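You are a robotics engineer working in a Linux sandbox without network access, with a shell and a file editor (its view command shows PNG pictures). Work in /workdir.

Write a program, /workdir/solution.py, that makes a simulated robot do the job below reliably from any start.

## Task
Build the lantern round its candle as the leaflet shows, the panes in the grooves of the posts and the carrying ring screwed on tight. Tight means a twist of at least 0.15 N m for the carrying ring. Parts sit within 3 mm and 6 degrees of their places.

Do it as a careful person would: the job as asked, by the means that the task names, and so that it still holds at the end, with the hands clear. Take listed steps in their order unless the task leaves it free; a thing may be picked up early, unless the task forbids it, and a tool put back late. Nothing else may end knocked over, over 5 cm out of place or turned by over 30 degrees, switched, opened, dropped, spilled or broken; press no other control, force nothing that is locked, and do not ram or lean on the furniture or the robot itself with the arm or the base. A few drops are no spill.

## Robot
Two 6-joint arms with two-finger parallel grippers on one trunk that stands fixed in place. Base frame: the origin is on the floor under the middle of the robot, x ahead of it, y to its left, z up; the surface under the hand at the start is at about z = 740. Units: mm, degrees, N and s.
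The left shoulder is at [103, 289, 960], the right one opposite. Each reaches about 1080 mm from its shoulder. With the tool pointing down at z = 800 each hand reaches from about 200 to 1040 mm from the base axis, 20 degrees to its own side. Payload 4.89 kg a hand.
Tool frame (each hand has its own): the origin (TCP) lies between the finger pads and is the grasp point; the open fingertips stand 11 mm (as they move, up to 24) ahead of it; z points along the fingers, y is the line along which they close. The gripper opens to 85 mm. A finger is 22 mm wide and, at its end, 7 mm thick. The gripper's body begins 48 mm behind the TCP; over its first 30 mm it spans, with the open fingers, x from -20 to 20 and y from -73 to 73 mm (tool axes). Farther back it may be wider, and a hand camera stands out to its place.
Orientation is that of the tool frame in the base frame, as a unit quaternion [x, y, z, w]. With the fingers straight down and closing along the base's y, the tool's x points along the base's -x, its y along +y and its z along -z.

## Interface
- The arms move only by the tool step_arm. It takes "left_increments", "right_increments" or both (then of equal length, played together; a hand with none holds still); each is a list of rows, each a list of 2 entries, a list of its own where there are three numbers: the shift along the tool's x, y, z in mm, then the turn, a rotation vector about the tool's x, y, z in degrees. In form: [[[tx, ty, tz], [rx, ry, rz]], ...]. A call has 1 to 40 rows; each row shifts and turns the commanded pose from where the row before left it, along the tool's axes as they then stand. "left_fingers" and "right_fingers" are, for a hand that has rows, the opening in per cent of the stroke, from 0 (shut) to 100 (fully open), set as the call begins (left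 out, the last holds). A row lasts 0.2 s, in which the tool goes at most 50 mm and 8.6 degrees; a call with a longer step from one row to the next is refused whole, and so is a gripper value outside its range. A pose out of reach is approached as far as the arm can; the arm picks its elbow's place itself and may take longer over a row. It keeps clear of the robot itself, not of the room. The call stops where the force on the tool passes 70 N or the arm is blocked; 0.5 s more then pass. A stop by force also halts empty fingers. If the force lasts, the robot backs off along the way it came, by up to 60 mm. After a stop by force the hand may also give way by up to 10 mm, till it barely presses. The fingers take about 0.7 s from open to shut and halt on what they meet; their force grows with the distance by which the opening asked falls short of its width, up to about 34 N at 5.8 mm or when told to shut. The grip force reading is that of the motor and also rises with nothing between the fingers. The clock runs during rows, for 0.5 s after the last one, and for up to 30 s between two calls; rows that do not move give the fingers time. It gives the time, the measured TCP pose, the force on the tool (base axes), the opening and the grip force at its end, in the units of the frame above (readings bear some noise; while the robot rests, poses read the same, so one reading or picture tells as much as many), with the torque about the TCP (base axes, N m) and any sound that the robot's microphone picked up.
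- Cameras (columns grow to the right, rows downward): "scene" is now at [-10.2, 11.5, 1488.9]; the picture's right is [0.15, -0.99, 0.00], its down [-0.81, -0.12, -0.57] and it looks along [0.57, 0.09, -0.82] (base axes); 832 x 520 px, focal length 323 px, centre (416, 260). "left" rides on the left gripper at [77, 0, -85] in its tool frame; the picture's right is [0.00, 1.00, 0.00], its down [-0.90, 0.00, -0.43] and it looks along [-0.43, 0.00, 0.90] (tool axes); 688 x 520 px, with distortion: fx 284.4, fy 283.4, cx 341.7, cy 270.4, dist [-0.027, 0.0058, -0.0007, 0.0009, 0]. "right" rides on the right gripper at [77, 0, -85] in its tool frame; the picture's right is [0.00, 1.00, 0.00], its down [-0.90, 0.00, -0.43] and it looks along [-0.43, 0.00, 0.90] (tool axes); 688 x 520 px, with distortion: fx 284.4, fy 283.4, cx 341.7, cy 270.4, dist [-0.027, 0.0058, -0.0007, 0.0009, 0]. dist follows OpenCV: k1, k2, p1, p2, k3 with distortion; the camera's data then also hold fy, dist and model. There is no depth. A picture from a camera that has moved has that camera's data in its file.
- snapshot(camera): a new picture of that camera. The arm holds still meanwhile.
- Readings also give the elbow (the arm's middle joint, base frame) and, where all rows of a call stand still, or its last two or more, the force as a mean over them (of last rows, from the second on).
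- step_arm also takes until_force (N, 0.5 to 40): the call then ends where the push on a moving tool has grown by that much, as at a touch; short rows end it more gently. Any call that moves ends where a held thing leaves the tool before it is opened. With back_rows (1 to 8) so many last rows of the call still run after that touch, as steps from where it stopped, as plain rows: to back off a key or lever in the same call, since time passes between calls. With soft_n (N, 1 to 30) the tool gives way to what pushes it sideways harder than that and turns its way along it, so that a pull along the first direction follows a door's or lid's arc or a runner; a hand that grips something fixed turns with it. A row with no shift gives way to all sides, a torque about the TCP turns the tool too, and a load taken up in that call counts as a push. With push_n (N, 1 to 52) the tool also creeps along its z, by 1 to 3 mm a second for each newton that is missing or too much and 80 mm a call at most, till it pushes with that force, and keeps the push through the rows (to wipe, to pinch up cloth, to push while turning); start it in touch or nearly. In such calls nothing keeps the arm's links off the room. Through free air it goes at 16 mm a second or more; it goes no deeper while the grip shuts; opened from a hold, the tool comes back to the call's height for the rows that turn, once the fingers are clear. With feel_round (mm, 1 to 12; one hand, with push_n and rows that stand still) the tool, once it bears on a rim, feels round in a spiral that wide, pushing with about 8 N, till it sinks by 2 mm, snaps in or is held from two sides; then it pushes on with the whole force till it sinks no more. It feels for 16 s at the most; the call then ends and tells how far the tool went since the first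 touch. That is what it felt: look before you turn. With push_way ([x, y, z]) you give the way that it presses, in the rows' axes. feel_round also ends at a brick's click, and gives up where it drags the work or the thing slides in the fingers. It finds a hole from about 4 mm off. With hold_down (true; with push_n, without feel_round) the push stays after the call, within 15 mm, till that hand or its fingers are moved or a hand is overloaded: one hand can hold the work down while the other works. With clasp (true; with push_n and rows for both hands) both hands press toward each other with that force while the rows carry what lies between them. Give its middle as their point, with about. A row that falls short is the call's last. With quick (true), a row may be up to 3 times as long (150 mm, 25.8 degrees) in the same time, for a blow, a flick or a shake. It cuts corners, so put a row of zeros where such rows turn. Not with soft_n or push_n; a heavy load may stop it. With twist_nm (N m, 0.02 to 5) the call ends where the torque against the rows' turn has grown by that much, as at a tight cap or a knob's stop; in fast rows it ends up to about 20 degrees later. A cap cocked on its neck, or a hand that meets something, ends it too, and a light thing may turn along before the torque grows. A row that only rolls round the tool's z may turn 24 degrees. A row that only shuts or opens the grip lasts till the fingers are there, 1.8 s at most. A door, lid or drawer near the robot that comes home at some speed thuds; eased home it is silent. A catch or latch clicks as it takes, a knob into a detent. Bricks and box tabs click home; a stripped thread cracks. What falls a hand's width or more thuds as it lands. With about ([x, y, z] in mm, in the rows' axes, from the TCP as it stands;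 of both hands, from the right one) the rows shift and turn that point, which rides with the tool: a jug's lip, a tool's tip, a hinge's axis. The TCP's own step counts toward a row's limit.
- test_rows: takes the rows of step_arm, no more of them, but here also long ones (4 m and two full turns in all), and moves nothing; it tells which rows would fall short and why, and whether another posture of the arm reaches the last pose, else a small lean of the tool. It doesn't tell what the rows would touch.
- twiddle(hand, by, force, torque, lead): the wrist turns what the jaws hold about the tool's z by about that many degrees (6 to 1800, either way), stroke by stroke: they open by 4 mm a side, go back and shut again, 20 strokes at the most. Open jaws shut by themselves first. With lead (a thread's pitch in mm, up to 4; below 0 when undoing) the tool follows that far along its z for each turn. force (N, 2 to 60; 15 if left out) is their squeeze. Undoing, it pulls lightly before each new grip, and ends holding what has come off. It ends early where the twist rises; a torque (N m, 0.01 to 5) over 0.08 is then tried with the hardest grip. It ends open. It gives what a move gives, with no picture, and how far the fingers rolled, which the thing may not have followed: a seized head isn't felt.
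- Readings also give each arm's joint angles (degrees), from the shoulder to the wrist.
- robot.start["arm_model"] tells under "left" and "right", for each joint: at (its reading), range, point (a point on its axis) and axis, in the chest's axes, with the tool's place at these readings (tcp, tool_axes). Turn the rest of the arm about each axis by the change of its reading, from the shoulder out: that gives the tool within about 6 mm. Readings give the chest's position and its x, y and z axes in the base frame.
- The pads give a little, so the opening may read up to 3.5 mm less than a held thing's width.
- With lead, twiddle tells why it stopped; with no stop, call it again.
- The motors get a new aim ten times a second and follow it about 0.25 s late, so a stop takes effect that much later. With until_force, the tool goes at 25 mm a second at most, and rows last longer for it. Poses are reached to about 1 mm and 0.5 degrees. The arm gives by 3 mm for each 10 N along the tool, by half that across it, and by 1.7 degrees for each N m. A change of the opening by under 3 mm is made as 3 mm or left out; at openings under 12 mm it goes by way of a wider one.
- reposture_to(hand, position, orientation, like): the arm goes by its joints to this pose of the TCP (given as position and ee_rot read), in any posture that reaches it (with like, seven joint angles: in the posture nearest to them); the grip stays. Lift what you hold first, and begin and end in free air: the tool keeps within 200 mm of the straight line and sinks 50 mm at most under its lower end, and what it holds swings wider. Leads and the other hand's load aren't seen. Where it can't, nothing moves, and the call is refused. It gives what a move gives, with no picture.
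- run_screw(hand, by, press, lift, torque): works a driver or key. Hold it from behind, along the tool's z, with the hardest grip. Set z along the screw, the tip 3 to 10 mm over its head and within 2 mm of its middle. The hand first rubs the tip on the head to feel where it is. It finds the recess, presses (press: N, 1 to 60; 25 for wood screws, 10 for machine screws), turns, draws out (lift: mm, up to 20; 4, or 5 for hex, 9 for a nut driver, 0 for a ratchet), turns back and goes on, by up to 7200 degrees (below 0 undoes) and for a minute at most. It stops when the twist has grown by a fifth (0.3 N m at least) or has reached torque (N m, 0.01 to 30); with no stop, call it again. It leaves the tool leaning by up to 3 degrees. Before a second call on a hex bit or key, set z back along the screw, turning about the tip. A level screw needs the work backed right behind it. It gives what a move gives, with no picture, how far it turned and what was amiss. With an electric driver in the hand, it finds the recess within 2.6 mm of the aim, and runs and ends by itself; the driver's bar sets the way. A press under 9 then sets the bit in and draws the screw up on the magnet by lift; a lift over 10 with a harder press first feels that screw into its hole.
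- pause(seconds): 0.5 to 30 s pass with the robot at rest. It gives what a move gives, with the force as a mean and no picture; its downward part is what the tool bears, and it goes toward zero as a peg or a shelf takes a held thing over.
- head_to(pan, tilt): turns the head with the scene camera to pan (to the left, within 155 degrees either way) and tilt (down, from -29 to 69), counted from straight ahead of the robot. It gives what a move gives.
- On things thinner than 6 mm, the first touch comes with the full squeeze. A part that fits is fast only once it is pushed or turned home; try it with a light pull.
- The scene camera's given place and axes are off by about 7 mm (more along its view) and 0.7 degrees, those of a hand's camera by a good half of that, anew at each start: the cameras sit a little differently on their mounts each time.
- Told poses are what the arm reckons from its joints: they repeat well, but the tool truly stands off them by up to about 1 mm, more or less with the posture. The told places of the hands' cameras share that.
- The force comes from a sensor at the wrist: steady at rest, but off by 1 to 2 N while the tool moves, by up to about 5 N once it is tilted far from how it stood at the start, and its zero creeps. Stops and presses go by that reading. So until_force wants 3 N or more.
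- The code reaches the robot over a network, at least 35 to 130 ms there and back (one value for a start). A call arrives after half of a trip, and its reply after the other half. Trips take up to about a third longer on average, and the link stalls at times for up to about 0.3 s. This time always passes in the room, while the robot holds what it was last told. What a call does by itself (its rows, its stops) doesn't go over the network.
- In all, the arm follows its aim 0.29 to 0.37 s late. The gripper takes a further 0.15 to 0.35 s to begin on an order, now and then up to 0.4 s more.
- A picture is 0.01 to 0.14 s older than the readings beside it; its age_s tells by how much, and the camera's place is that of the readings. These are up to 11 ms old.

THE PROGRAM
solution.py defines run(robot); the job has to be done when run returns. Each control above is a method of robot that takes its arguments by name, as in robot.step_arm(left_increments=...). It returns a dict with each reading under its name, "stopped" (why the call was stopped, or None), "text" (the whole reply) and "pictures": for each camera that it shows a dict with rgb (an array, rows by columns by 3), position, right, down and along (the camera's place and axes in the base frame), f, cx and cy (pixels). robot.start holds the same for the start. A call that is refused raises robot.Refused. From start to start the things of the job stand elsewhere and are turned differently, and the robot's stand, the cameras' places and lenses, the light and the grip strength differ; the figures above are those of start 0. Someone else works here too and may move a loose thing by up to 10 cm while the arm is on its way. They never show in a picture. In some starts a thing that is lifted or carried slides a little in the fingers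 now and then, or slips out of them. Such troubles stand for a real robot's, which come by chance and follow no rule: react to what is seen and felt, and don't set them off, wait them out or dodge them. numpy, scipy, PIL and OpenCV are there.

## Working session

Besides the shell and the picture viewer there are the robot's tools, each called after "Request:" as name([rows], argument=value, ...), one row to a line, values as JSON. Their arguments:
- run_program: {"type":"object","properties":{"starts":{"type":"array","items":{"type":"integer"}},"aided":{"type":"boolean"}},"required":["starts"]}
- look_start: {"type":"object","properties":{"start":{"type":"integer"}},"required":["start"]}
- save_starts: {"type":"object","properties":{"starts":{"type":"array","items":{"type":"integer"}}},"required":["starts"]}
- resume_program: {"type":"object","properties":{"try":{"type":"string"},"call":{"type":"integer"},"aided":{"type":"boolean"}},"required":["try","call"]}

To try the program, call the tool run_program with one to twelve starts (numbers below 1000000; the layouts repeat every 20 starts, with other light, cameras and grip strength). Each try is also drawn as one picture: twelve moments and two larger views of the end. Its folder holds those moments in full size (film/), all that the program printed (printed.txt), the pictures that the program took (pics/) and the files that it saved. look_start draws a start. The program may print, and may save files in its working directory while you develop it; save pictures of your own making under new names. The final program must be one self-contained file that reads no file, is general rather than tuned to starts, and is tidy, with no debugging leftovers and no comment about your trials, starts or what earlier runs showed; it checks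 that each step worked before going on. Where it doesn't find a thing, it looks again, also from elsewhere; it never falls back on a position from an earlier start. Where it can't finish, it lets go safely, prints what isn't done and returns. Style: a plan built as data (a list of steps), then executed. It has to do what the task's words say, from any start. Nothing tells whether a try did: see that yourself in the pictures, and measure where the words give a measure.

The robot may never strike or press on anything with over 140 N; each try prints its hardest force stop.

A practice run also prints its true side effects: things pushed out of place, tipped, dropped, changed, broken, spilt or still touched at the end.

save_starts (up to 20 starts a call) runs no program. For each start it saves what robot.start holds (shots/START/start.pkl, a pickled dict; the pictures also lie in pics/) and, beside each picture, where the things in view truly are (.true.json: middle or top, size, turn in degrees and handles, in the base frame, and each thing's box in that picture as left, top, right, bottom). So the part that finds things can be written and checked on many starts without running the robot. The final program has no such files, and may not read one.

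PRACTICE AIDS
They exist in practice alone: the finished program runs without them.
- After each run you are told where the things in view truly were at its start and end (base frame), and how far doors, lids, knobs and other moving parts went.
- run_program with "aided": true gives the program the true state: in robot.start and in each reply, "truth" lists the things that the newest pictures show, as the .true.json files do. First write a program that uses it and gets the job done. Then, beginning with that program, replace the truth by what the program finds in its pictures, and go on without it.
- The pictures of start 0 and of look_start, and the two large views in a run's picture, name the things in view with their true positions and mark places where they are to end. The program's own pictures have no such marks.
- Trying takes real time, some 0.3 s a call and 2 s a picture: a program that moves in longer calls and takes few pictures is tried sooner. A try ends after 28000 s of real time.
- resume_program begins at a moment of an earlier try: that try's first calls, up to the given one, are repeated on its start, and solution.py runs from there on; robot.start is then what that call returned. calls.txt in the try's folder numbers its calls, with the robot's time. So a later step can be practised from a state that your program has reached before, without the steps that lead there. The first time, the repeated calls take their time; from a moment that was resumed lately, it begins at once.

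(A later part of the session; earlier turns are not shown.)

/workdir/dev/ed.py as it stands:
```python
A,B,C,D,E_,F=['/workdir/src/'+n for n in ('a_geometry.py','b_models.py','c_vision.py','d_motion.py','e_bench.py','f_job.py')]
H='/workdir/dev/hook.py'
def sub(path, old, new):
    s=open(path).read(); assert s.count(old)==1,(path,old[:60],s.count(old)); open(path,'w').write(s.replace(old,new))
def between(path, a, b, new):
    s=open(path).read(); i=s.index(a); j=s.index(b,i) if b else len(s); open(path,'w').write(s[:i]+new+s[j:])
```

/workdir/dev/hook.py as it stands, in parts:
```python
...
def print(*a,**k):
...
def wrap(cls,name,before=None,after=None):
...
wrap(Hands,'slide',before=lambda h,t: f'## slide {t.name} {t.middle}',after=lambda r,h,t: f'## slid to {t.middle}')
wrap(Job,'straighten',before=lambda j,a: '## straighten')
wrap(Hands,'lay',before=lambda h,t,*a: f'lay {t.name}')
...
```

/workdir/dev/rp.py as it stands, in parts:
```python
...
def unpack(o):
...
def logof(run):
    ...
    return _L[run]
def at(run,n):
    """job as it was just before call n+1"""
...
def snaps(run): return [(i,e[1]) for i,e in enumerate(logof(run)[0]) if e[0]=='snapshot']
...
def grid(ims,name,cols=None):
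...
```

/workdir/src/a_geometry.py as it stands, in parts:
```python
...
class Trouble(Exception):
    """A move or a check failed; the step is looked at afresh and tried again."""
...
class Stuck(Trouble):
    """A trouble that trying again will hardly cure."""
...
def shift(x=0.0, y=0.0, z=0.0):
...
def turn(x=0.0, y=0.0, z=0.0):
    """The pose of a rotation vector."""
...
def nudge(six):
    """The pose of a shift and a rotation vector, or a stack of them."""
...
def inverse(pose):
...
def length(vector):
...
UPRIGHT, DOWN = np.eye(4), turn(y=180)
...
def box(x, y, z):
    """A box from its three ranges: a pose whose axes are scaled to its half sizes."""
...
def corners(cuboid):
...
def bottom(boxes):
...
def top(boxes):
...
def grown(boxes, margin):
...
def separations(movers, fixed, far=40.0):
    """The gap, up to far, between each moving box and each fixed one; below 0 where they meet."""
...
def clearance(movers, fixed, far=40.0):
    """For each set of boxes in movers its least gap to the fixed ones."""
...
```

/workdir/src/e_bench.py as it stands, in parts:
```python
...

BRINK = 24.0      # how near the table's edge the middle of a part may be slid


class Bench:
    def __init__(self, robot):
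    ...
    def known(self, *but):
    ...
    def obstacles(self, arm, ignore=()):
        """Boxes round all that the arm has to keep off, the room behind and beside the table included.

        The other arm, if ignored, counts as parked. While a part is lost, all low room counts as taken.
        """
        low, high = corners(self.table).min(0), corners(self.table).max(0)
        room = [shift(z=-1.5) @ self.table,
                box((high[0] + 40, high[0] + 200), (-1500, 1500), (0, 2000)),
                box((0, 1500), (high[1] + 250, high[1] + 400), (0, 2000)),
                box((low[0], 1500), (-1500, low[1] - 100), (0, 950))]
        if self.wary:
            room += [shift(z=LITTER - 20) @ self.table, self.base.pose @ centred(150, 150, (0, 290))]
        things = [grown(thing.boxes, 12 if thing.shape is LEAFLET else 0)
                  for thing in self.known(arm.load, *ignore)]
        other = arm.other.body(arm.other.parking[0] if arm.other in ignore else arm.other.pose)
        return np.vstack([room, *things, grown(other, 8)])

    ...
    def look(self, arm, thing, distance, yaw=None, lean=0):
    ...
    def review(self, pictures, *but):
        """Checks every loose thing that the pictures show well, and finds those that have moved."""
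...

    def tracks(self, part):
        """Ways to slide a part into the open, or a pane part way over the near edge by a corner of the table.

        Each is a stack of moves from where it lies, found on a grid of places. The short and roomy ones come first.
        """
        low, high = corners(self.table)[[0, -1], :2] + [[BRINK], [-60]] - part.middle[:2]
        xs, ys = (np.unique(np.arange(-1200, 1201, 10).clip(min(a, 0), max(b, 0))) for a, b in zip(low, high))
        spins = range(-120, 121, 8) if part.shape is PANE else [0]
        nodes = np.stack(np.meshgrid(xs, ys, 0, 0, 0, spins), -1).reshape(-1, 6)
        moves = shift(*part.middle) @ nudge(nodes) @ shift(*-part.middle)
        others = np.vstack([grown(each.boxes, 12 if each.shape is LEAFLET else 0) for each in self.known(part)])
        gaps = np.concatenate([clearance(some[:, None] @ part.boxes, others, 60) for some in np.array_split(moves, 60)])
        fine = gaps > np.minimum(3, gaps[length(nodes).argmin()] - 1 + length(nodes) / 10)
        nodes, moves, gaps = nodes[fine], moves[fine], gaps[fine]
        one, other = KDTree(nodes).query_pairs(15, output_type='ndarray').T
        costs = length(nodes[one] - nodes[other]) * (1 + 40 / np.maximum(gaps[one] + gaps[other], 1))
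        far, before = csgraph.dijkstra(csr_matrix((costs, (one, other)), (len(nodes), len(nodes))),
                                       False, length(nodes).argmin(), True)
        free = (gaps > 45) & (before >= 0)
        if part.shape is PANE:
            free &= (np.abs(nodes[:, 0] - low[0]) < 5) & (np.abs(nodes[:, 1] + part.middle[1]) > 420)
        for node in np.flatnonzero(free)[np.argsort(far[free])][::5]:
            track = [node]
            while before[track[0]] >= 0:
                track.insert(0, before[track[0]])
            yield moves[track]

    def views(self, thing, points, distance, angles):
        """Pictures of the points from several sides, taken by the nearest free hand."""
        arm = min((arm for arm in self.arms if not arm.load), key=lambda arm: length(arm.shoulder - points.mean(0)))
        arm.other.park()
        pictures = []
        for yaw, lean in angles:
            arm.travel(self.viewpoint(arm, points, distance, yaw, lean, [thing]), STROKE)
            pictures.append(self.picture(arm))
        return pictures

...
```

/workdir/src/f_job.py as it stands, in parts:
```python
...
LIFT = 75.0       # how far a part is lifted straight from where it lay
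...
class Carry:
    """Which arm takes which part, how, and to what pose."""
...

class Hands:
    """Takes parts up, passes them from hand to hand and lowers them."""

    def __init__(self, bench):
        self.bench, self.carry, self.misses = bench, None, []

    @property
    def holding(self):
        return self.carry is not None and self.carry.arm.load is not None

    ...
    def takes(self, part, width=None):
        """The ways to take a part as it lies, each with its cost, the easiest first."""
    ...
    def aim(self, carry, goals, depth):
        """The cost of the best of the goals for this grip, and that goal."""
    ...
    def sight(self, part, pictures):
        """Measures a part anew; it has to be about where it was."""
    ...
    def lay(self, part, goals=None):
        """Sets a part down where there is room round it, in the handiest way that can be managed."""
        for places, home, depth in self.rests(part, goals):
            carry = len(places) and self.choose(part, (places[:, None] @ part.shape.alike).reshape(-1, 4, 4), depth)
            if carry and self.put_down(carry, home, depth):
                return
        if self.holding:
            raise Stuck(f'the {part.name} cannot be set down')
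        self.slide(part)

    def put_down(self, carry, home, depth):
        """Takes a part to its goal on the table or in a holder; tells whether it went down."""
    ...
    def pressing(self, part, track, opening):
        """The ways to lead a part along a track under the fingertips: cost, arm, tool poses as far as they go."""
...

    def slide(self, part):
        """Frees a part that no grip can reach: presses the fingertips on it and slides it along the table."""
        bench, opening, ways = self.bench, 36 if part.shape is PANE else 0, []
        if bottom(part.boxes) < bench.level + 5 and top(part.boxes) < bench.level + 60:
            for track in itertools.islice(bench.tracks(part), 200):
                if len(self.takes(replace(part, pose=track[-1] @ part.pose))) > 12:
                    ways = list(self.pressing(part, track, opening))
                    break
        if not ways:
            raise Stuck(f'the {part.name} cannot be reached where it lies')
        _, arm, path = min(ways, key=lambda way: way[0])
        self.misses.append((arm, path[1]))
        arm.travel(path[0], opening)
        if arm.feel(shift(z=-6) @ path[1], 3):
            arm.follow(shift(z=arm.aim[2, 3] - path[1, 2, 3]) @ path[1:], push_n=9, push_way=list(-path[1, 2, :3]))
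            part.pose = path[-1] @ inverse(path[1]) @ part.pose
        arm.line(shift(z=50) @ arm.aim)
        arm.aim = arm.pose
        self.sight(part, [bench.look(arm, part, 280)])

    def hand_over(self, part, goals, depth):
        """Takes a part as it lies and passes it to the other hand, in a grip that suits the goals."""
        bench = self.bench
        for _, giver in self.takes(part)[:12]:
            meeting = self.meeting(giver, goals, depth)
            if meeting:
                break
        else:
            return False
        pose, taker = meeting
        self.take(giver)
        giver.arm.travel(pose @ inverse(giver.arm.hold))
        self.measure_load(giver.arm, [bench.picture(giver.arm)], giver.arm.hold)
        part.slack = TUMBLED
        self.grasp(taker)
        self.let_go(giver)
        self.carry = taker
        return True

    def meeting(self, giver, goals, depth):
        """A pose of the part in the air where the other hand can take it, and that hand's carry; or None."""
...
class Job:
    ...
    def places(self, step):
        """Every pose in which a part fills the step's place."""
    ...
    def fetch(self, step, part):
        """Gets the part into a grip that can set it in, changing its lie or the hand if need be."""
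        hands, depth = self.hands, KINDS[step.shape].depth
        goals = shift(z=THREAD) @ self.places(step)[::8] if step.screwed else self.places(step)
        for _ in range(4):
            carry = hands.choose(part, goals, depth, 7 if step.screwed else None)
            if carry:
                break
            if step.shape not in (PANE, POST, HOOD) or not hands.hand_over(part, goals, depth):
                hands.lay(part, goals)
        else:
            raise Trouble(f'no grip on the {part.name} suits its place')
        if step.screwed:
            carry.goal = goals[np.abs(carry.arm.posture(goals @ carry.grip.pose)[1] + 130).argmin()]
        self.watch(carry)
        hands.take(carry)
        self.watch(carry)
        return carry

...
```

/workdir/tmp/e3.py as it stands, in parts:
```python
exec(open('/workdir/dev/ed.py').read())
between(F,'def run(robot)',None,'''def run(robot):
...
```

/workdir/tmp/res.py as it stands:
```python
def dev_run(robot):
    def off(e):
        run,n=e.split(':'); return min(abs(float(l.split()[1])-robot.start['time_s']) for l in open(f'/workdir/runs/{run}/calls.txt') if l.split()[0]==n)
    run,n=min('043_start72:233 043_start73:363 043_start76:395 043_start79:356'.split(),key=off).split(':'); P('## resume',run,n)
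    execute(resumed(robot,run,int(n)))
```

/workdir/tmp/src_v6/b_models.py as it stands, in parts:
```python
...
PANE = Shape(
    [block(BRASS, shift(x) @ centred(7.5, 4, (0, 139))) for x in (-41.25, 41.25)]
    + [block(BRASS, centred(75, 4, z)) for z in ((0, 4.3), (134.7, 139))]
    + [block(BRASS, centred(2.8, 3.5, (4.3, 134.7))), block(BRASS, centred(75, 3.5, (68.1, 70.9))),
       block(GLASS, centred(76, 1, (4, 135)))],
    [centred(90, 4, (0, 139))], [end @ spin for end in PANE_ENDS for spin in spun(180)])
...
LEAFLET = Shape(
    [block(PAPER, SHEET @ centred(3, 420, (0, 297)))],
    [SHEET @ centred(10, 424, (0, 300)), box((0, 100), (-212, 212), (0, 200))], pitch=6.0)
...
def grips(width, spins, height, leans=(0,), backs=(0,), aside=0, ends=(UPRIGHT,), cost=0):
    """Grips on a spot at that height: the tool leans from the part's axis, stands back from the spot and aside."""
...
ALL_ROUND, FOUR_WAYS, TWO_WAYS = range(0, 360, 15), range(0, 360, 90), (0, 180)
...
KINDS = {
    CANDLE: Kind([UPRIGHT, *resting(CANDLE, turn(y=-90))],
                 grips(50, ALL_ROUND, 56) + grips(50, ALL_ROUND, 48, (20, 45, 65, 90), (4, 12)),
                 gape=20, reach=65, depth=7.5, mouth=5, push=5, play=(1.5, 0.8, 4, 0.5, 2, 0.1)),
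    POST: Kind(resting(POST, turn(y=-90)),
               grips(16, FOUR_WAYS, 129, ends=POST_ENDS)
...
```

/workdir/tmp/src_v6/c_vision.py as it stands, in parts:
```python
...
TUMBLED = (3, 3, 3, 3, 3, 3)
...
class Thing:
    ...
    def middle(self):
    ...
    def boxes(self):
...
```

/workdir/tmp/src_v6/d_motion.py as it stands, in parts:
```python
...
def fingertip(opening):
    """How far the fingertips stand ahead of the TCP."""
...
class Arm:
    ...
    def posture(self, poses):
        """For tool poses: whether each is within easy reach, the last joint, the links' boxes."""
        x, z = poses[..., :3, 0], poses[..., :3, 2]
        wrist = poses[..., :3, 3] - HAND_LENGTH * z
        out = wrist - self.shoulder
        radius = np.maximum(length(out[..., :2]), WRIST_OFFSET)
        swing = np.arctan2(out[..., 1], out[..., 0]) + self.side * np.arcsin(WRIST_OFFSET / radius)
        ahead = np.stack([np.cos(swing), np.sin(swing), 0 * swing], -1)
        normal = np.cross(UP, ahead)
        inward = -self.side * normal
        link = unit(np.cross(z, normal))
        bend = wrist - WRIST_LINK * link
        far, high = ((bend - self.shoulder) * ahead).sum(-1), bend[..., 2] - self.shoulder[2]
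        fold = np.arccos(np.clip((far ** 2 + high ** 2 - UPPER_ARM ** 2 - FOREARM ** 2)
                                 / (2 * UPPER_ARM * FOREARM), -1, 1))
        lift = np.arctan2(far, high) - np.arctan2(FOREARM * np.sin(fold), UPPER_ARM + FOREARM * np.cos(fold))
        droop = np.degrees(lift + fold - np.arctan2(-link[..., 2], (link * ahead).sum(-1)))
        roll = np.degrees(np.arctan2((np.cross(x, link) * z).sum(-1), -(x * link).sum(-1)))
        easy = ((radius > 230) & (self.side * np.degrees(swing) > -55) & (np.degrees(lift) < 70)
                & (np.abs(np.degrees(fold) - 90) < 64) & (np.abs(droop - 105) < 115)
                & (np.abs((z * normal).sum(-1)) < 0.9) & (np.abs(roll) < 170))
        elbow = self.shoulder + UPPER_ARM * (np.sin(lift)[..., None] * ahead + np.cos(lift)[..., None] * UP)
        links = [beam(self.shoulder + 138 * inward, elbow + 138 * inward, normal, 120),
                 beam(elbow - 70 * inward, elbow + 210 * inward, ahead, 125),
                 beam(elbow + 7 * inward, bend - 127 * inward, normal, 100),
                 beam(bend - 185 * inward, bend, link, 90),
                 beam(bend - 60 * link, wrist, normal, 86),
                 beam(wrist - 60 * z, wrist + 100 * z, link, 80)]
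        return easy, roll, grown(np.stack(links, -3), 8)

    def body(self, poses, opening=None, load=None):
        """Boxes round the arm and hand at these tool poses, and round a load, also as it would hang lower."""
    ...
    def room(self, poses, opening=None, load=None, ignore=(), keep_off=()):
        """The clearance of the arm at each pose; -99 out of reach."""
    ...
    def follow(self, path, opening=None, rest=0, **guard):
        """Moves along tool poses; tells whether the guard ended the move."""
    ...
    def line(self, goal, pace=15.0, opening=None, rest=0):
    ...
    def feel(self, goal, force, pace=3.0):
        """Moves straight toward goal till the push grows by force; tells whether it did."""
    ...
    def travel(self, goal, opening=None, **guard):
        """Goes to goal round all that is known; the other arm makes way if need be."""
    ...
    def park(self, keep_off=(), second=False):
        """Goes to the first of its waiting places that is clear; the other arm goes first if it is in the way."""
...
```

```bash
cd /workdir; cat > tmp/q.py <<'E'
exec(open('/workdir/dev/rp.py').read())
run='044_start72'
print(snaps(run)[-22:])
ims=[]
for n in (240,243,259,266,274,278):
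    e=logof(run)[0][n]
    if e[0]!='snapshot': continue
    im=unpack(e[2])['pictures'][e[1]]['rgb']; ims.append(cv2.resize(im,None,fx=.62,fy=.62,interpolation=cv2.INTER_AREA))
grid(ims,'a',3)
E
python3 tmp/q.py; cat src/b_models.py
```

```text
[(200, 'left'), (201, 'right'), (210, 'left'), (211, 'right'), (215, 'left'), (217, 'left'), (225, 'left'), (227, 'left'), (229, 'left'), (231, 'left'), (233, 'left'), (240, 'left'), (243, 'left'), (245, 'left'), (247, 'left'), (249, 'left'), (251, 'left'), (259, 'left'), (266, 'left'), (274, 'left'), (278, 'left'), (285, 'left')]


# ---------------------------------------------------------------- the lantern kit

CORNERS = list(itertools.product((-50, 50), repeat=2))
POST_ENDS = (UPRIGHT, shift(z=164) @ DOWN)
PANE_ENDS = (UPRIGHT, shift(z=139) @ DOWN)
HOOD_SIDES = (UPRIGHT, shift(z=11) @ DOWN)

BASE = Shape(
    [block(IRON, centred(132, 132, (2.5, 26))),
     *hoop(BRASS, 26.1, itertools.product((0, 4.3), (26, 33.4)))],
    [centred(132, 132, (0, 26)), *octagon(60, (26, 34))], spun(90),
    [rectangle(9, 9, 26) + (x, y, 0) for x, y in CORNERS])

CANDLE = Shape(
    [lathed(WAX, (25, 1), (25, 67.5), (23.6, 70.2)), lathed(BRASS, (1, 70.2), (3.8, 76), (1, 88))],
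    [*octagon(50, (0, 70)), centred(6, 6, (70, 89))], spun(30))

POST = Shape(
    [block(IRON, centred(16, 16, (12, 152))), block(IRON, centred(8, 8, (0, 164)))],
    [centred(16, 16, (12, 152)), centred(8, 8, (0, 164))], [end @ spin for end in POST_ENDS for spin in spun(90)])

PANE = Shape(
    [block(BRASS, shift(x) @ centred(7.5, 4, (0, 139))) for x in (-41.25, 41.25)]
    + [block(BRASS, centred(75, 4, z)) for z in ((0, 4.3), (134.7, 139))]
    + [block(BRASS, centred(2.8, 3.5, (4.3, 134.7))), block(BRASS, centred(75, 3.5, (68.1, 70.9))),
       block(GLASS, centred(76, 1, (4, 135)))],
    [centred(90, 4, (0, 139))], [end @ spin for end in PANE_ENDS for spin in spun(180)])

ROOF = Shape(
    [block(IRON, centred(132, 132, (0, 15))),
     Solid(IRON, np.vstack([rectangle(118.6, 118.6, 15), rectangle(118.6, 118.6, 17), rectangle(37, 37, 38)])),
     lathed(IRON, (17, 38), (17, 58)), lathed(BRASS, (3, 58), (3, 76))],
    [centred(132, 132, (0, 16)), centred(110, 110, (16, 23)), centred(84, 84, (23, 31)),
     centred(54, 54, (31, 38)), centred(34, 34, (38, 58)), centred(6, 6, (58, 77))], spun(90))

HOOD = Shape(
    [lathed(BRASS, (26, 0), (26, 8), (3.7, 11))],
    octagon(52, (0, 10)), spun(30), [circle(3.7, 11, 12)])

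EYE = shift(z=29) @ turn(x=90)
RING = Shape(
    [lathed(BRASS, (11.7, 0), (11.7, 9.3)), *hoop(BRASS, 15.8, circle(3.5, 0, 12)[:, :2], EYE)],
    [centred(22, 22, (0, 10)), centred(37, 7, (10, 47))], spun(180), pitch=3.0)

POST_HOLDER = Shape([block(WOOD, centred(190, 60, (0, 28)))], [centred(190, 60, (0, 28))], spun(180))
PANE_HOLDER = Shape([block(WOOD, centred(120, 180, (0, 24)))], [centred(120, 180, (0, 24))], spun(180))

SLOTS = {POST: [shift(x, 0, 16) for x in (-72, -24, 24, 72)], PANE: [shift(0, y, 8) for y in (-66, -22, 22, 66)]}

SHEET = shift(-96) @ turn(y=27)
LEAFLET = Shape(
    [block(PAPER, SHEET @ centred(3, 420, (0, 297)))],
    [SHEET @ centred(10, 424, (0, 300)), box((0, 100), (-212, 212), (0, 200))], pitch=6.0)


@dataclass(eq=False)
class Grip:
    """The tool's pose in a part's frame, the part's width there, and how awkward that is."""
    pose: np.ndarray
    width: float
    cost: float


def grips(width, spins, height, leans=(0,), backs=(0,), aside=0, ends=(UPRIGHT,), cost=0):
    """Grips on a spot at that height: the tool leans from the part's axis, stands back from the spot and aside."""
    return [Grip(end @ shift(z=height) @ turn(z=spin) @ DOWN @ turn(y=sign * lean) @ shift(-sign * aside, 0, -back),
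                 width, cost + 2 * lean + 12 * back)
            for end, spin, lean, back in itertools.product(ends, spins, leans, backs)
            for sign in ((1, -1) if lean else (1,))]


def resting(shape, *turns):
    """The shape's poses on a level top when it is turned in these ways."""
    return [shift(z=-moved(pose, shape.points)[:, 2].min()) @ pose for pose in turns]


@dataclass
class Kind:
    """How one sort of part lies, is held and goes home."""
    rests: list     # its poses on a level top, the handiest first
    grips: list
    gape: float     # how much wider than the part the fingers open
    reach: float    # the straight way onto the grip
    depth: float    # the straight way into its place
    mouth: float    # how much of that way it may catch on a rim
    push: float
    play: tuple     # how far it may sit off in the fingers: along and round the tool's x, y and z


ALL_ROUND, FOUR_WAYS, TWO_WAYS = range(0, 360, 15), range(0, 360, 90), (0, 180)
PANE_EDGES = ([end @ shift(x) for end in PANE_ENDS for x in (0, -22, 22)]
              + [shift(z=z) @ turn(y=side) @ shift(z=-94) for side in (-90, 90) for z in (25, 69.5, 114)])
KINDS = {
    CANDLE: Kind([UPRIGHT, *resting(CANDLE, turn(y=-90))],
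                 grips(50, ALL_ROUND, 56) + grips(50, ALL_ROUND, 48, (20, 45, 65, 90), (4, 12)),
                 gape=20, reach=65, depth=7.5, mouth=5, push=5, play=(1.5, 0.8, 4, 0.5, 2, 0.1)),
    POST: Kind(resting(POST, turn(y=-90)),
               grips(16, FOUR_WAYS, 129, ends=POST_ENDS)
               + grips(16, FOUR_WAYS, 135, (20, 45, 65), (0, 8, 14, 18, 20, 22), 5, POST_ENDS)
               + [grip for height in (82, 101, 120, 140)
                  for grip in grips(16, FOUR_WAYS, height, (90,), (0, 8, 14, 17, 19), 0, POST_ENDS)],
               gape=14, reach=75, depth=12, mouth=6, push=5, play=(1.5, 0.8, 4, 0.2, 1.5, 0.03)),
    PANE: Kind(resting(PANE, turn(x=90)),
               grips(4, TWO_WAYS, 130, ends=PANE_ENDS)
               + grips(4, TWO_WAYS, 130, (0, 25, 50), (0, 9, 17), ends=PANE_EDGES, cost=80),
               gape=13, reach=50, depth=152, mouth=19, push=6, play=(2, 0.8, 3, 0.3, 1.5, 0.2)),
    ROOF: Kind([UPRIGHT], grips(34, ALL_ROUND, 64) + grips(34, ALL_ROUND, 51, (15, 30), (13, 17), -4),
               gape=18, reach=55, depth=12, mouth=6, push=8, play=(1.5, 0.8, 3, 0.5, 2, 3)),
    HOOD: Kind(list(HOOD_SIDES),
               grips(52, ALL_ROUND, 5, backs=(17,), ends=HOOD_SIDES)
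               + grips(52, ALL_ROUND, 5, (15, 30), (17.5, 19), -6, HOOD_SIDES),
               gape=18, reach=40, depth=18, mouth=10, push=5, play=(1.5, 0.8, 2, 1, 2, 0.1)),
    RING: Kind(resting(RING, UPRIGHT, turn(y=-102.6) @ turn(z=90)),
               grips(7, TWO_WAYS, 39)
               + [grip for leans, aside in (((57, 67, 78), 6.3), ((90, 103), 0), ((120, 138), -6.3))
                  for grip in grips(38, (90, 270), 29, leans, (17.5, 18.5, 19.5), aside)],
               gape=16, reach=50, depth=4, mouth=3, push=3, play=(1.5, 0.8, 2, 0.3, 3, 0.2)),
}
```

View /workdir/tmp/a.png

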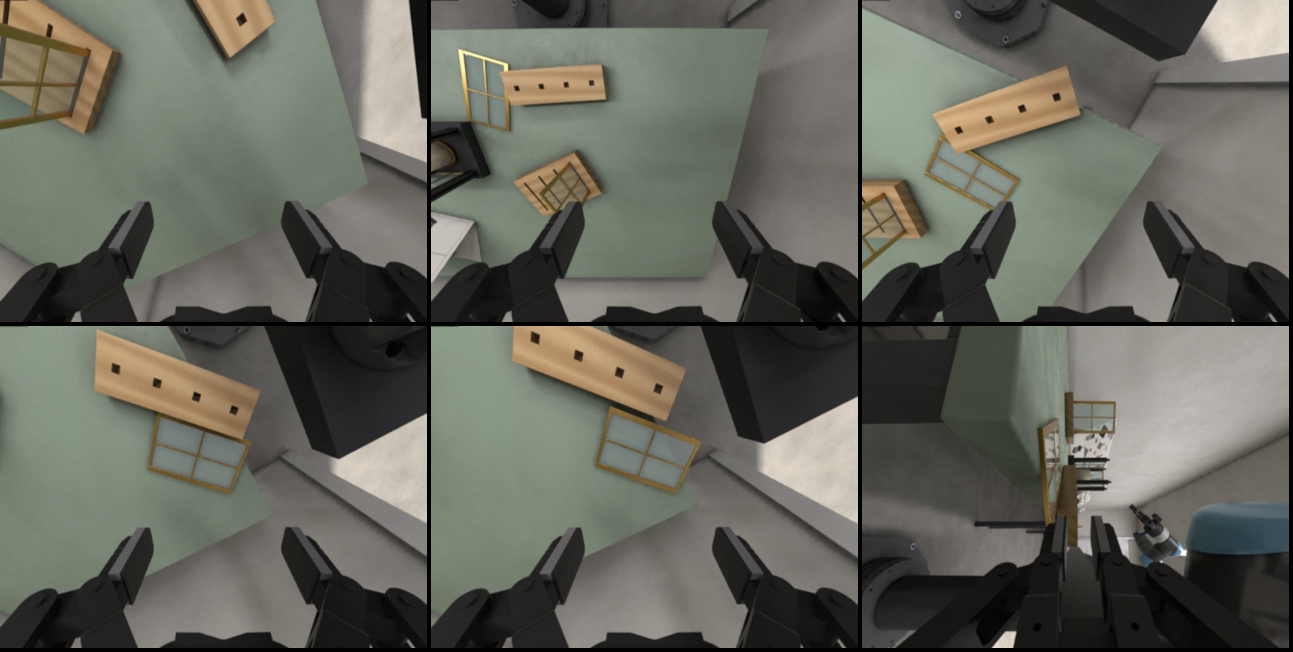

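```bash
cd /workdir; cp -r src tmp/src_v7; cat > tmp/e.py <<'E'
exec(open('/workdir/dev/ed.py').read())
sub(D,"(radius > 230) & (self.side * np.degrees(swing) > -55) & (np.degrees(lift) < 70)","(radius > 230) & (np.abs(self.side * np.degrees(swing) - 27) < 82) & (np.degrees(lift) < 70)")
sub(E_,"box((0, 1500), (high[1] + 250","box((-1500, 1500), (high[1] + 250")
sub(E_,"""BRINK = 24.0      # how near the table's edge the middle of a part may be slid


""","")
between(E_,"    def tracks(self, part):","    def views(self",'''    def tracks(self, part):
        """Ways to slide a part into the open, the short and roomy ones first.

        Each is a stack of moves from where it lies, found on a grid of places.
        """
        low, high = corners(self.table)[[0, -1], :2] + [[70], [-70]] - part.middle[:2]
        xs, ys = (np.unique(np.arange(-300, 301, 10).clip(min(a, 0), max(b, 0))) for a, b in zip(low, high))
        spins = range(-96, 97, 8) if part.shape is PANE else [0]
        nodes = np.stack(np.meshgrid(xs, ys, 0, 0, 0, spins), -1).reshape(-1, 6)
        moves = shift(*part.middle) @ nudge(nodes) @ shift(*-part.middle)
        others = np.vstack([grown(each.boxes, 12 if each.shape is LEAFLET else 0) for each in self.known(part)])
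        gaps = np.concatenate([clearance(some[:, None] @ part.boxes, others, 60) for some in np.array_split(moves, 60)])
        fine = gaps > np.minimum(8, gaps[length(nodes).argmin()] - 1 + length(nodes) / 10)
        nodes, moves, gaps = nodes[fine], moves[fine], gaps[fine]
        one, other = KDTree(nodes).query_pairs(15, output_type='ndarray').T
        costs = length(nodes[one] - nodes[other]) * (1 + 40 / np.maximum(gaps[one] + gaps[other], 1))
        far, before = csgraph.dijkstra(csr_matrix((costs, (one, other)), (len(nodes), len(nodes))),
                                       False, length(nodes).argmin(), True)
        ends = np.flatnonzero((gaps > (25 if part.shape is PANE else 45)) & (before >= 0))
        picks = np.unique(np.linspace(0, 1, 200, False) ** 3 * len(ends) // 1).astype(int)[:len(ends)]
        for node in ends[np.argsort(far[ends])][picks]:
            track = [node]
            while before[track[0]] >= 0:
                track.insert(0, before[track[0]])
            yield moves[track]

''')
sub(F,'''class Hands:
    """Takes parts up''','''# A flat pane is too wide for the fingers. One hand backs its foot; a fingertip of the other, pressed to its head, tips
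# it up and over till it falls onto the second finger. A stage gives the pane's slope, the tool's lean and their gap.
SPAN = 40.0
BACKSTOP = shift(0, -2, -14) @ turn(x=90) @ turn(z=-90) @ shift(z=-fingertip(SPAN))
TIP_UP = np.linspace((0, 10, -3.5), (56, 15, -3.5), 25)
TIP_OVER = np.vstack([np.linspace(TIP_UP[-1], (98, -42, -3.5), 25), np.linspace((98, -42, 0), (98, -42, 4), 2)])


def tipped(pose, slope):
    return pose @ shift(y=-2) @ turn(x=-slope) @ shift(y=2)


def tipping(pose, spin, stages):
    """The tool's poses at these stages, for a pane that lay flat at pose."""
    return np.array([tipped(pose, slope) @ shift(z=139 + gap) @ turn(x=90 + slope + lean)
                     @ shift(0, -SPAN / 2, -fingertip(SPAN)) @ turn(z=spin) for slope, lean, gap in stages])


class Hands:
    """Takes parts up''')
between(F,"    def slide(self, part):","    def hand_over(self",'''    def slide(self, part):
        """Frees a part that no grip can reach: presses the fingertips on it and slides it a short way."""
        bench, opening, ways = self.bench, 56 if part.shape is PANE else 0, []
        if bottom(part.boxes) < bench.level + 5 and top(part.boxes) < bench.level + 60:
            for track in bench.tracks(part):
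                there = replace(part, pose=track[-1] @ part.pose)
                if any(self.tippings(there, 12)) if part.shape is PANE else len(self.takes(there)) > 12:
                    ways = list(self.pressing(part, track[:10], opening))
                    break
        if not ways:
            raise Stuck(f'the {part.name} cannot be reached where it lies')
        _, arm, path = min(ways, key=lambda way: way[0])
        self.misses.append((arm, path[1]))
        arm.travel(path[0], opening)
        if arm.feel(shift(z=-6) @ path[1], 3):
            arm.follow(shift(z=arm.aim[2, 3] - path[1, 2, 3]) @ path[1:], push_n=9, push_way=list(-path[1, 2, :3]))
            part.pose = path[-1] @ inverse(path[1]) @ part.pose
        arm.line(shift(z=50) @ arm.aim)
        arm.aim = arm.pose
        pictures = [bench.look(arm, part, 280)]
        self.sight(part, pictures)
        bench.review(pictures, part, bench.leaflet)

    def tippings(self, part, margin=4):
        """The ways to tip up a pane that lies flat: cost, the arm at its head, its pose and the tool's spin."""
        for pose, arm, spin in itertools.product(part.pose @ part.shape.alike, self.bench.arms, TWO_WAYS):
            if part.shape is not PANE or pose[2, 1] < 0.995:
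                continue
            stops = shift(z=margin) @ pose @ BACKSTOP @ [UPRIGHT, shift(z=-60)]
            lifts = shift(z=margin) @ tipping(pose, spin, [(0, 10, 8), *TIP_UP[::6], *TIP_OVER[::6]])
            if all(each.room(tools, SPAN, ignore=[part, each.other]).min() > margin
                   for each, tools in ((arm.other, stops), (arm, lifts))):
                gap = clearance(arm.body(lifts[:6], SPAN), arm.other.body(stops[0], SPAN)).min()
                missed = self.missed(arm, lifts[:1])[0] if self.misses else 0
                if gap > margin and missed < 1.5:
                    yield np.abs(arm.posture(lifts)[1]).max() / 10 - gap + 100 * missed, arm, pose, spin

    def tip_up(self, part):
        """Takes up a pane that lies flat; tells whether there is a way."""
        ways = list(self.tippings(part))
        if not ways:
            return False
        _, arm, pose, spin = min(ways, key=lambda way: way[0])
        start = tipping(pose, spin, [(0, 10, 8)])[0]
        self.misses.append((arm, start))
        for each, tool in ((arm.other, pose @ BACKSTOP), (arm, start)):
            each.travel(shift(z=15) @ tool, SPAN)
            each.feel(shift(z=-6) @ tool, 3, 1.2)
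        arm.line(shift(z=0.7) @ arm.aim)
        try:
            arm.feel(shift(*-22 * pose[:3, 2]) @ arm.aim, 6, 1.2)
            pose = arm.aim @ inverse(tipping(UPRIGHT, spin, [(0, 10, 0)])[0])
            arm.follow(tipping(pose, spin, TIP_UP))
            part.pose = tipped(pose, TIP_UP[-1, 0])
            arm.other.line(arm.other.aim @ shift(z=-60))
            arm.other.park()
            arm.follow(tipping(pose, spin, TIP_OVER))
            part.pose, part.slack = tipped(pose, 105), TUMBLED
            grip = min(KINDS[PANE].grips[:2], key=lambda grip: -(part.pose @ grip.pose)[:3, 0] @ arm.aim[:3, 0])
            arm.line(part.pose @ grip.pose, 5.0)
            arm.grip(0)
            if abs(arm.opening - grip.width + 0.5) > 2.5:
                raise Trouble(f'the {part.name} was not tipped into the fingers')
        except Trouble:
            part.found = False
            raise
        self.carry, self.misses = Carry(arm, part, grip), []
        arm.load, arm.hold, arm.held_width = part, inverse(grip.pose), arm.opening
        arm.line(shift(z=LIFT) @ arm.aim, 8.0)
        return True

''')
sub(F,"""        if self.holding:
            raise Stuck(f'the {part.name} cannot be set down')
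        self.slide(part)
""","""        if self.holding:
            raise Stuck(f'the {part.name} cannot be set down')
        if not self.tip_up(part):
            self.slide(part)
""")
sub(F,"        for _ in range(4):\n            carry = hands.choose","        for _ in range(6):\n            carry = hands.choose")
sub(H,"wrap(Job,'straighten'","wrap(Hands,'tip_up',after=lambda r,h,t: f'## tip up {r}')\nwrap(Job,'straighten'")
E
python3 tmp/e.py; cat > tmp/q.py <<'E'
exec(open('/workdir/dev/rp.py').read())
import time
rng=np.random.default_rng(1)
tot=[0,0,0]; L=[]
for run in ['043_start72','043_start73','043_start75','043_start76','043_start79','043_start80','043_start81','043_start82']:
    log,states=logof(run)
    n=min(k for k,s in states.items() if len(s['placed'])==6 and all(a['load'] is None for a in s['arms']))
    job=at(run,n); b=job.bench; h=job.hands
    part=next(t for t in b.things if t.shape is PANE and t.support is b.holders[PANE]); part.support=None
    out=[]
    while len(out)<5:
        f=rng.uniform(0,1); xy=b.holders[PANE].middle[:2]*f+(1-f)*b.base.middle[:2]+rng.normal(0,70,2)
        part.pose=shift(*xy,b.level+2)@turn(z=rng.uniform(0,360))@turn(x=90)@shift(z=-69.5)
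        if clearance(part.boxes[None],np.vstack([t.boxes for t in b.known(part)]))[0]<0: continue
        t0=time.time()
        if any(h.tippings(part)): out.append('ok'); tot[0]+=1; continue
        for tr_ in b.tracks(part):
            if any(h.tippings(replace(part,pose=tr_[-1]@part.pose),12)):
                out.append(f'{len(tr_)}/{len(list(h.pressing(part,tr_[:10],56)))}({time.time()-t0:.0f}s)'); tot[1]+=1; break
        else: out.append('NO'); tot[2]+=1
    print(run,out,flush=True)
print(tot)
E
python3 tmp/q.py
```

```text
043_start72 ['NO', 'NO', 'NO', 'NO', 'NO']
043_start73 ['NO', 'NO', 'NO', 'NO', 'NO']
043_start75 ['NO', 'NO', 'NO', 'NO', 'NO']
043_start76 ['NO', 'NO', 'NO', 'NO', 'NO']
043_start79 ['NO', 'NO', 'NO', 'NO', 'NO']
043_start80 ['NO', 'NO', 'NO', 'NO', 'NO']
043_start81 ['NO', 'NO', 'NO', 'NO', 'NO']
043_start82 ['NO', 'NO', 'NO', 'NO', 'NO']
[0, 0, 40]
```

```bash
cd /workdir; cat > tmp/q2.py <<'E'
exec(open('/workdir/dev/rp.py').read())
job=at('043_start72',233); b=job.bench; h=job.hands
part=next(t for t in b.things if t.shape is PANE and abs(t.pose[2,2])<.1)
part.pose=shift(480,400,b.level+2)@turn(z=0)@turn(x=90)@shift(z=-69.5)
b.things=[t for t in b.things if t is part or t is b.base]
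for pose, arm, spin in itertools.product(part.pose @ part.shape.alike, b.arms, TWO_WAYS):
    if pose[2,1]<.99: continue
    m=4
    stops = shift(z=m) @ pose @ BACKSTOP @ [UPRIGHT, shift(z=-60)]
    lifts = shift(z=m) @ tipping(pose, spin, [(0, 10, 8), *TIP_UP[::6], *TIP_OVER[::6]])
    print(arm.name,spin,pose[:3,2],arm.other.room(stops,SPAN,ignore=[part,arm]),arm.room(lifts,SPAN,ignore=[part,arm.other]))
    g=separations(arm.body(lifts[:6],SPAN),arm.other.body(stops[0],SPAN)); print('   ',g.min((1,2)),np.unravel_index(g.argmin(),g.shape))
E
python3 tmp/q2.py; grep -n "def clearance" -A14 src/a_geometry.py; grep -n "def separations" -A22 src/a_geometry.py
```

```text
left 0 [ 0. -1.  0.] [-99. -99.] [-99. -99. -99. -99. -99. -99. -99.  40.  40.  40.  40.]
    [-103.6  -97.8  -95.6  -95.1  -80.1  -79.8] (np.int64(0), np.int64(5), np.int64(2))
left 180 [ 0. -1.  0.] [-99. -99.] [ 6.2  6.2 38.8 40.  40.  40.  40.  40.  40.  40.  40. ]
    [-103.6  -97.8  -95.6  -95.1  -80.1  -79.8] (np.int64(0), np.int64(5), np.int64(2))
right 0 [ 0. -1.  0.] [ 5.5 40. ] [  6.2   6.2  38.8  40.   40.   40.   40.  -99.  -99.  -99.  -99. ]
    [ 35.4  23.9  15.2   5.4  -9.6 -30. ] (np.int64(5), np.int64(11), np.int64(5))
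right 180 [ 0. -1.  0.] [ 5.5 40. ] [  6.2   6.2  38.8  40.   40.   40.   40.  -99.  -99.  -99.  -99. ]
    [ 35.4  23.9  15.2   5.4  -9.6 -33.7] (np.int64(5), np.int64(15), np.int64(4))
left 0 [ 0.  1. -0.] [ 5.5 40. ] [ 6.2  6.2 38.8 40.  40.  40.  40.  40.  40.  40.  40. ]
    [ 35.4  23.9  12.7   2.4 -14.5 -36.7] (np.int64(5), np.int64(11), np.int64(5))
left 180 [ 0.  1. -0.] [ 5.5 40. ] [  6.2   6.2  38.8  40.   40.   40.   40.   40.  -99.   40.   40. ]
    [ 35.4  23.9  12.7   2.4 -14.5 -36.7] (np.int64(5), np.int64(8), np.int64(5))
right 0 [ 0.  1. -0.] [ 5.5 40. ] [-99. -99. -99. -99. -99. -99. -99. -99.  40.  40.  40.]
    [-97.4 -92.3 -88.8 -60.7 -39.5 -49.9] (np.int64(0), np.int64(2), np.int64(5))
right 180 [ 0.  1. -0.] [ 5.5 40. ] [-99. -99. -99. -99. -99. -99. -99. -99.  40.  40.  40.]
    [-97.4 -92.3 -88.8 -60.7 -39.5 -23.6] (np.int64(0), np.int64(2), np.int64(5))
158:def clearance(movers, fixed, far=40.0):
159-    """For each set of boxes in movers its least gap to the fixed ones."""
160-    return separations(movers, fixed, far).min((-2, -1))
161-
162-
163-def behind(boxes, eye, points):
164-    """Which points lie behind or inside one of the boxes, seen from eye."""
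165-    hidden = np.zeros(len(points), bool)
166-    for back in inverse(np.reshape(boxes, (-1, 4, 4))):
167-        start = moved(back, eye[None])
168-        step = moved(back, points) - start + 1e-9
169-        one, other = (-1 - start) / step, (1 - start) / step
170-        enters, leaves = np.minimum(one, other).max(1), np.maximum(one, other).min(1)
171-        hidden |= np.maximum(enters, 0) < np.minimum(leaves, 1)
172-    return hidden
142:def separations(movers, fixed, far=40.0):
143-    """The gap, up to far, between each moving box and each fixed one; below 0 where they meet."""
144-    a, b = np.reshape(movers, (-1, 4, 4)), np.reshape(fixed, (-1, 4, 4))
145-    spans = np.abs(a[:, None, :3, :3]).sum(-1) + np.abs(b[None, :, :3, :3]).sum(-1)
146-    apart = a[:, None, :3, 3] - b[None, :, :3, 3]
147-    i, j = np.nonzero((np.abs(apart) - spans).max(-1) < far)
148-    edges = np.concatenate([a[i, :3, :3], b[j, :3, :3]], 2)
149-    faces = unit(edges.transpose(0, 2, 1))
150-    crossed = np.cross(faces[:, :3, None], faces[:, None, 3:]).reshape(-1, 9, 3)
151-    crossed = np.where(length(crossed)[..., None] > 1e-3, unit(crossed), faces[:, :1])
152-    axes = np.concatenate([faces, crossed], 1)
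153-    gaps = np.full((len(a), len(b)), float(far))
154-    gaps[i, j] = (np.abs(axes @ apart[i, j, :, None])[..., 0] - np.abs(axes @ edges).sum(-1)).max(1)
155-    return np.minimum(gaps, far).reshape(*np.shape(movers)[:-2], len(b))
156-
157-
158-def clearance(movers, fixed, far=40.0):
159-    """For each set of boxes in movers its least gap to the fixed ones."""
160-    return separations(movers, fixed, far).min((-2, -1))
161-
162-
163-def behind(boxes, eye, points):
164-    """Which points lie behind or inside one of the boxes, seen from eye."""
```

```bash
cd /workdir; sed -i 's/(56, 15, -3.5), 25)/(54, 34, -3.5), 25)/' src/f_job.py; python3 tmp/q2.py | grep -A1 -E "5.5 40" | head -8; python3 tmp/q.py
```

```text
right 0 [ 0. -1.  0.] [ 5.5 40. ] [  6.2   6.2  37.   40.   40.   40.   40.  -99.  -99.  -99.  -99. ]
    [35.4 23.9 24.8 22.5  8.9 -5.6] (np.int64(5), np.int64(11), np.int64(5))
right 180 [ 0. -1.  0.] [ 5.5 40. ] [  6.2   6.2  37.   40.   40.   40.   40.  -99.  -99.  -99.  -99. ]
    [35.4 23.9 24.8 22.5  8.9 -5.6] (np.int64(5), np.int64(8), np.int64(5))
left 0 [ 0.  1. -0.] [ 5.5 40. ] [ 6.2  6.2 37.  40.  40.  40.  40.  40.  40.  40.  40. ]
    [ 35.4  23.9  21.9  19.6   6.  -10. ] (np.int64(5), np.int64(11), np.int64(5))
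left 180 [ 0.  1. -0.] [ 5.5 40. ] [  6.2   6.2  37.   40.   40.   40.   40.   40.  -99.   40.   40. ]
    [ 35.4  23.9  21.9  19.6   6.  -10. ] (np.int64(5), np.int64(8), np.int64(5))
043_start72 ['NO', 'NO', 'NO', 'NO', 'NO']
043_start73 ['NO', 'NO', 'NO', 'NO', 'NO']
043_start75 ['NO', 'NO', 'NO', 'NO', 'NO']
043_start76 ['NO', 'NO', 'NO', 'NO', 'NO']
043_start79 ['NO', 'NO', 'NO', 'NO', 'NO']
043_start80 ['NO', 'NO', 'NO', 'NO', 'NO']
043_start81 ['NO', 'NO', 'NO', 'NO', 'NO']
043_start82 ['NO', 'NO', 'NO', 'NO', 'NO']
[0, 0, 40]
```

```bash
cd /workdir; cat > tmp/e.py <<'E'
exec(open('/workdir/dev/ed.py').read())
between(F,"# A flat pane is too wide","def tipped(pose",'''# A flat pane is too wide for the fingers. One hand backs its foot; a fingertip of the other, pressed to its head, tips
# it up and leans till it slips under it. A stage gives the pane's slope, the tool's lean and the fingertip's gap.
SPAN = 30.0
BACKSTOP = shift(0, -2, -14) @ turn(x=90) @ turn(z=-90) @ shift(z=-fingertip(SPAN))
TIPPING = np.vstack([np.linspace((0, 10, -3.5), (60, 72, -3.5), 28), np.linspace((60, 72, -4), (60, 72, -14), 8),
                     np.linspace((58, 70, -15), (38, 45, -30), 10)])


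''')
between(F,"    def tippings(self","    def hand_over(self",'''    def tippings(self, part, margin=4):
        """The ways to tip up a pane that lies flat: cost, the arm at its head, its pose and the tool's spin."""
        for pose, arm, spin in itertools.product(part.pose @ part.shape.alike, self.bench.arms, TWO_WAYS):
            if part.shape is not PANE or pose[2, 1] < 0.995:
                continue
            stops = shift(z=margin) @ pose @ BACKSTOP @ [UPRIGHT, shift(z=-60)]
            lifts = shift(z=margin) @ tipping(pose, spin, [(0, 10, 8), *TIPPING[::5]])
            if all(each.room(tools, SPAN, ignore=[part, each.other]).min() > margin
                   for each, tools in ((arm.other, stops), (arm, lifts))):
                gap = clearance(arm.body(lifts, SPAN), arm.other.body(stops[0], SPAN)).min()
                missed = self.missed(arm, lifts[:1])[0] if self.misses else 0
                if gap > 4 and missed < 1.5:
                    yield np.abs(arm.posture(lifts)[1]).max() / 10 - gap + 100 * missed, arm, pose, spin

    def tip_up(self, part):
        """Takes up a pane that lies flat; tells whether there is a way."""
        ways = list(self.tippings(part))
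        if not ways:
            return False
        _, arm, pose, spin = min(ways, key=lambda way: way[0])
        start = tipping(pose, spin, [(0, 10, 8)])[0]
        self.misses.append((arm, start))
        for each, tool in ((arm.other, pose @ BACKSTOP), (arm, start)):
            each.travel(shift(z=15) @ tool, SPAN)
            each.feel(shift(z=-6) @ tool, 3, 1.2)
        arm.line(shift(z=0.7) @ arm.aim)
        try:
            arm.feel(shift(*-22 * pose[:3, 2]) @ arm.aim, 6, 1.2)
            pose = arm.aim @ inverse(tipping(UPRIGHT, spin, [(0, 10, 0)])[0])
            if not arm.follow(tipping(pose, spin, TIPPING), until_force=25):
                arm.grip(0)
            part.pose, part.slack = tipped(pose, 45), TUMBLED
            if abs(arm.opening - 3.5) > 2.5:
                raise Trouble(f'the {part.name} was not tipped into the fingers')
        except Trouble:
            part.found = False
            raise
        grip = max(KINDS[PANE].grips[:2], key=lambda grip: (part.pose @ grip.pose)[:3, 0] @ arm.aim[:3, 0])
        self.carry, self.misses = Carry(arm, part, grip), []
        arm.load, arm.hold, arm.held_width = part, inverse(grip.pose), arm.opening
        arm.line(arm.aim @ shift(z=-LIFT), 8.0)
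        arm.other.line(shift(z=60) @ arm.other.aim)
        return True

''')
E
python3 tmp/e.py; sed -i 's/\[(0, 10, 8), \*TIP_UP\[::6\], \*TIP_OVER\[::6\]\]/[(0,10,8),*TIPPING[::5]]/; s/lifts\[:6\]/lifts/' tmp/q2.py; echo "print(inverse(tipped(UPRIGHT,45))@tipping(UPRIGHT,0,TIPPING[-1:])[0])" >> tmp/q2.py; python3 tmp/q2.py | tail -22; python3 tmp/q.py
```

```text
left 0 [ 0. -1.  0.] [-99. -99.] [-99. -99. -99.  40.  40.  40.  40. -99. -99.  40.  40.]
    [-106.2 -100.4 -126.8 -127.7 -112.3 -109.1 -133.5 -142.4 -137.5 -126.9 -127.2] (np.int64(7), np.int64(4), np.int64(2))
left 180 [ 0. -1.  0.] [-99. -99.] [  6.2   6.2  30.8  40.   40.   40.   40.  -99.  -99.   40.   40. ]
    [-106.2 -100.4 -126.8 -127.7 -112.3 -109.1 -133.5 -142.4 -137.5 -126.9 -127.2] (np.int64(7), np.int64(4), np.int64(2))
right 0 [ 0. -1.  0.] [ 5.5 40. ] [ 6.2  6.2 30.8 40.  40.  40.  40.  36.3 32.1 40.  40. ]
    [40.  29.5 40.  40.  40.  30.3 14.5  8.   5.2 11.9 16.4] (np.int64(8), np.int64(9), np.int64(14))
right 180 [ 0. -1.  0.] [ 5.5 40. ] [ 6.2  6.2 30.8 40.  40.  40.  40.  36.3 32.1 40.  40. ]
    [40.  29.5 40.  40.  40.  30.3 14.5  8.   5.2 11.9 16.4] (np.int64(8), np.int64(6), np.int64(14))
left 0 [ 0.  1. -0.] [ 5.5 40. ] [ 6.2  6.2 30.8 40.  40.  40.  40.  40.  40.  40.  40. ]
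    [40.  29.5 39.5 40.  40.  30.3 11.7  5.6  5.2 11.9 16.4] (np.int64(8), np.int64(9), np.int64(14))
left 180 [ 0.  1. -0.] [ 5.5 40. ] [ 6.2  6.2 30.8 40.  40.  40.  40.  40.  40.  40.  40. ]
    [40.  29.5 39.5 40.  40.  30.3 11.7  5.6  5.2 11.9 16.4] (np.int64(8), np.int64(6), np.int64(14))
right 0 [ 0.  1. -0.] [ 5.5 40. ] [-99. -99. -99. -99. -99. -99. -99. -99. -99. -99. -99.]
    [ -99.6  -94.6  -96.1  -83.7  -81.   -87.3  -95.9  -98.8 -102.8  -97.2  -85.5] (np.int64(8), np.int64(2), np.int64(4))
right 180 [ 0.  1. -0.] [ 5.5 40. ] [-99. -99. -99. -99. -99. -99. -99. -99. -99. -99. -99.]
    [ -99.6  -94.6  -96.1  -83.7  -81.   -87.3  -95.9  -98.8 -102.8  -97.2  -85.5] (np.int64(8), np.int64(2), np.int64(4))
[[  1.    0.    0.    0. ]
 [  0.   -1.   -0.    1.7]
 [  0.    0.   -1.  131.6]
 [  0.    0.    0.    1. ]]
043_start72 ['NO', 'NO', '31/40(8s)', 'NO', 'NO']
043_start73 ['NO', '32/40(9s)', 'ok', '86/23(7s)', 'NO']
043_start75 ['22/45(7s)', '28/36(8s)', 'ok', '20/45(7s)', 'NO']
043_start76 ['NO', '19/51(5s)', 'NO', 'NO', 'NO']
043_start79 ['12/20(5s)', 'NO', '16/46(7s)', 'NO', '8/48(3s)']
043_start80 ['14/30(5s)', 'NO', 'NO', 'NO', 'NO']
043_start81 ['8/29(3s)', 'NO', 'NO', 'NO', 'NO']
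043_start82 ['13/44(5s)', 'ok', 'NO', 'NO', '20/35(7s)']
[3, 14, 23]
```

```bash
cd /workdir; cat > tmp/q3.py <<'E'
exec(open('/workdir/dev/rp.py').read())
from multiprocessing import Pool
def one(run):
    log,states=logof(run)
    n=min(k for k,s in states.items() if len(s['placed'])==6 and all(a['load'] is None for a in s['arms']))
    job=at(run,n); b=job.bench; h=job.hands
    part=next(t for t in b.things if t.shape is PANE and t.support is b.holders[PANE]); part.support=None
    S=.5; im=np.full((400,640,3),255,np.uint8)
    px=lambda p:(np.c_[(750-p[:,1])*S*0.85,(1000-p[:,0])*S]).astype(np.int32)
    cv2.fillPoly(im,[cv2.convexHull(px(corners(b.table)))],(220,240,220))
    for t in b.known(part):
        for bx in t.boxes: cv2.fillPoly(im,[cv2.convexHull(px(corners(bx)))],(90,90,90) if top(bx)>b.level+60 else (170,150,120))
    others=np.vstack([t.boxes for t in b.known(part)])
    for x in range(340,800,45):
        for y in range(-300,600,45):
            for yaw in range(0,180,30):
                part.pose=shift(x,y,b.level+2)@turn(z=yaw)@turn(x=90)@shift(z=-69.5)
                if clearance(part.boxes[None],others)[0]<0: continue
                ok=any(h.tippings(part))
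                p=px(np.array([part.middle-part.pose[:3,2]*18,part.middle+part.pose[:3,2]*18]))
                cv2.line(im,tuple(p[0].tolist()),tuple(p[1].tolist()),(0,0,255) if ok else (255,200,200),2 if ok else 1)
    return im
grid(Pool(4).map(one,['043_start72','043_start73','043_start76','043_start80']),'a',2)
E
time python3 tmp/q3.py; nproc
```

```text
2
real	0m46.225s
user	1m28.034s
sys	0m0.680s
```

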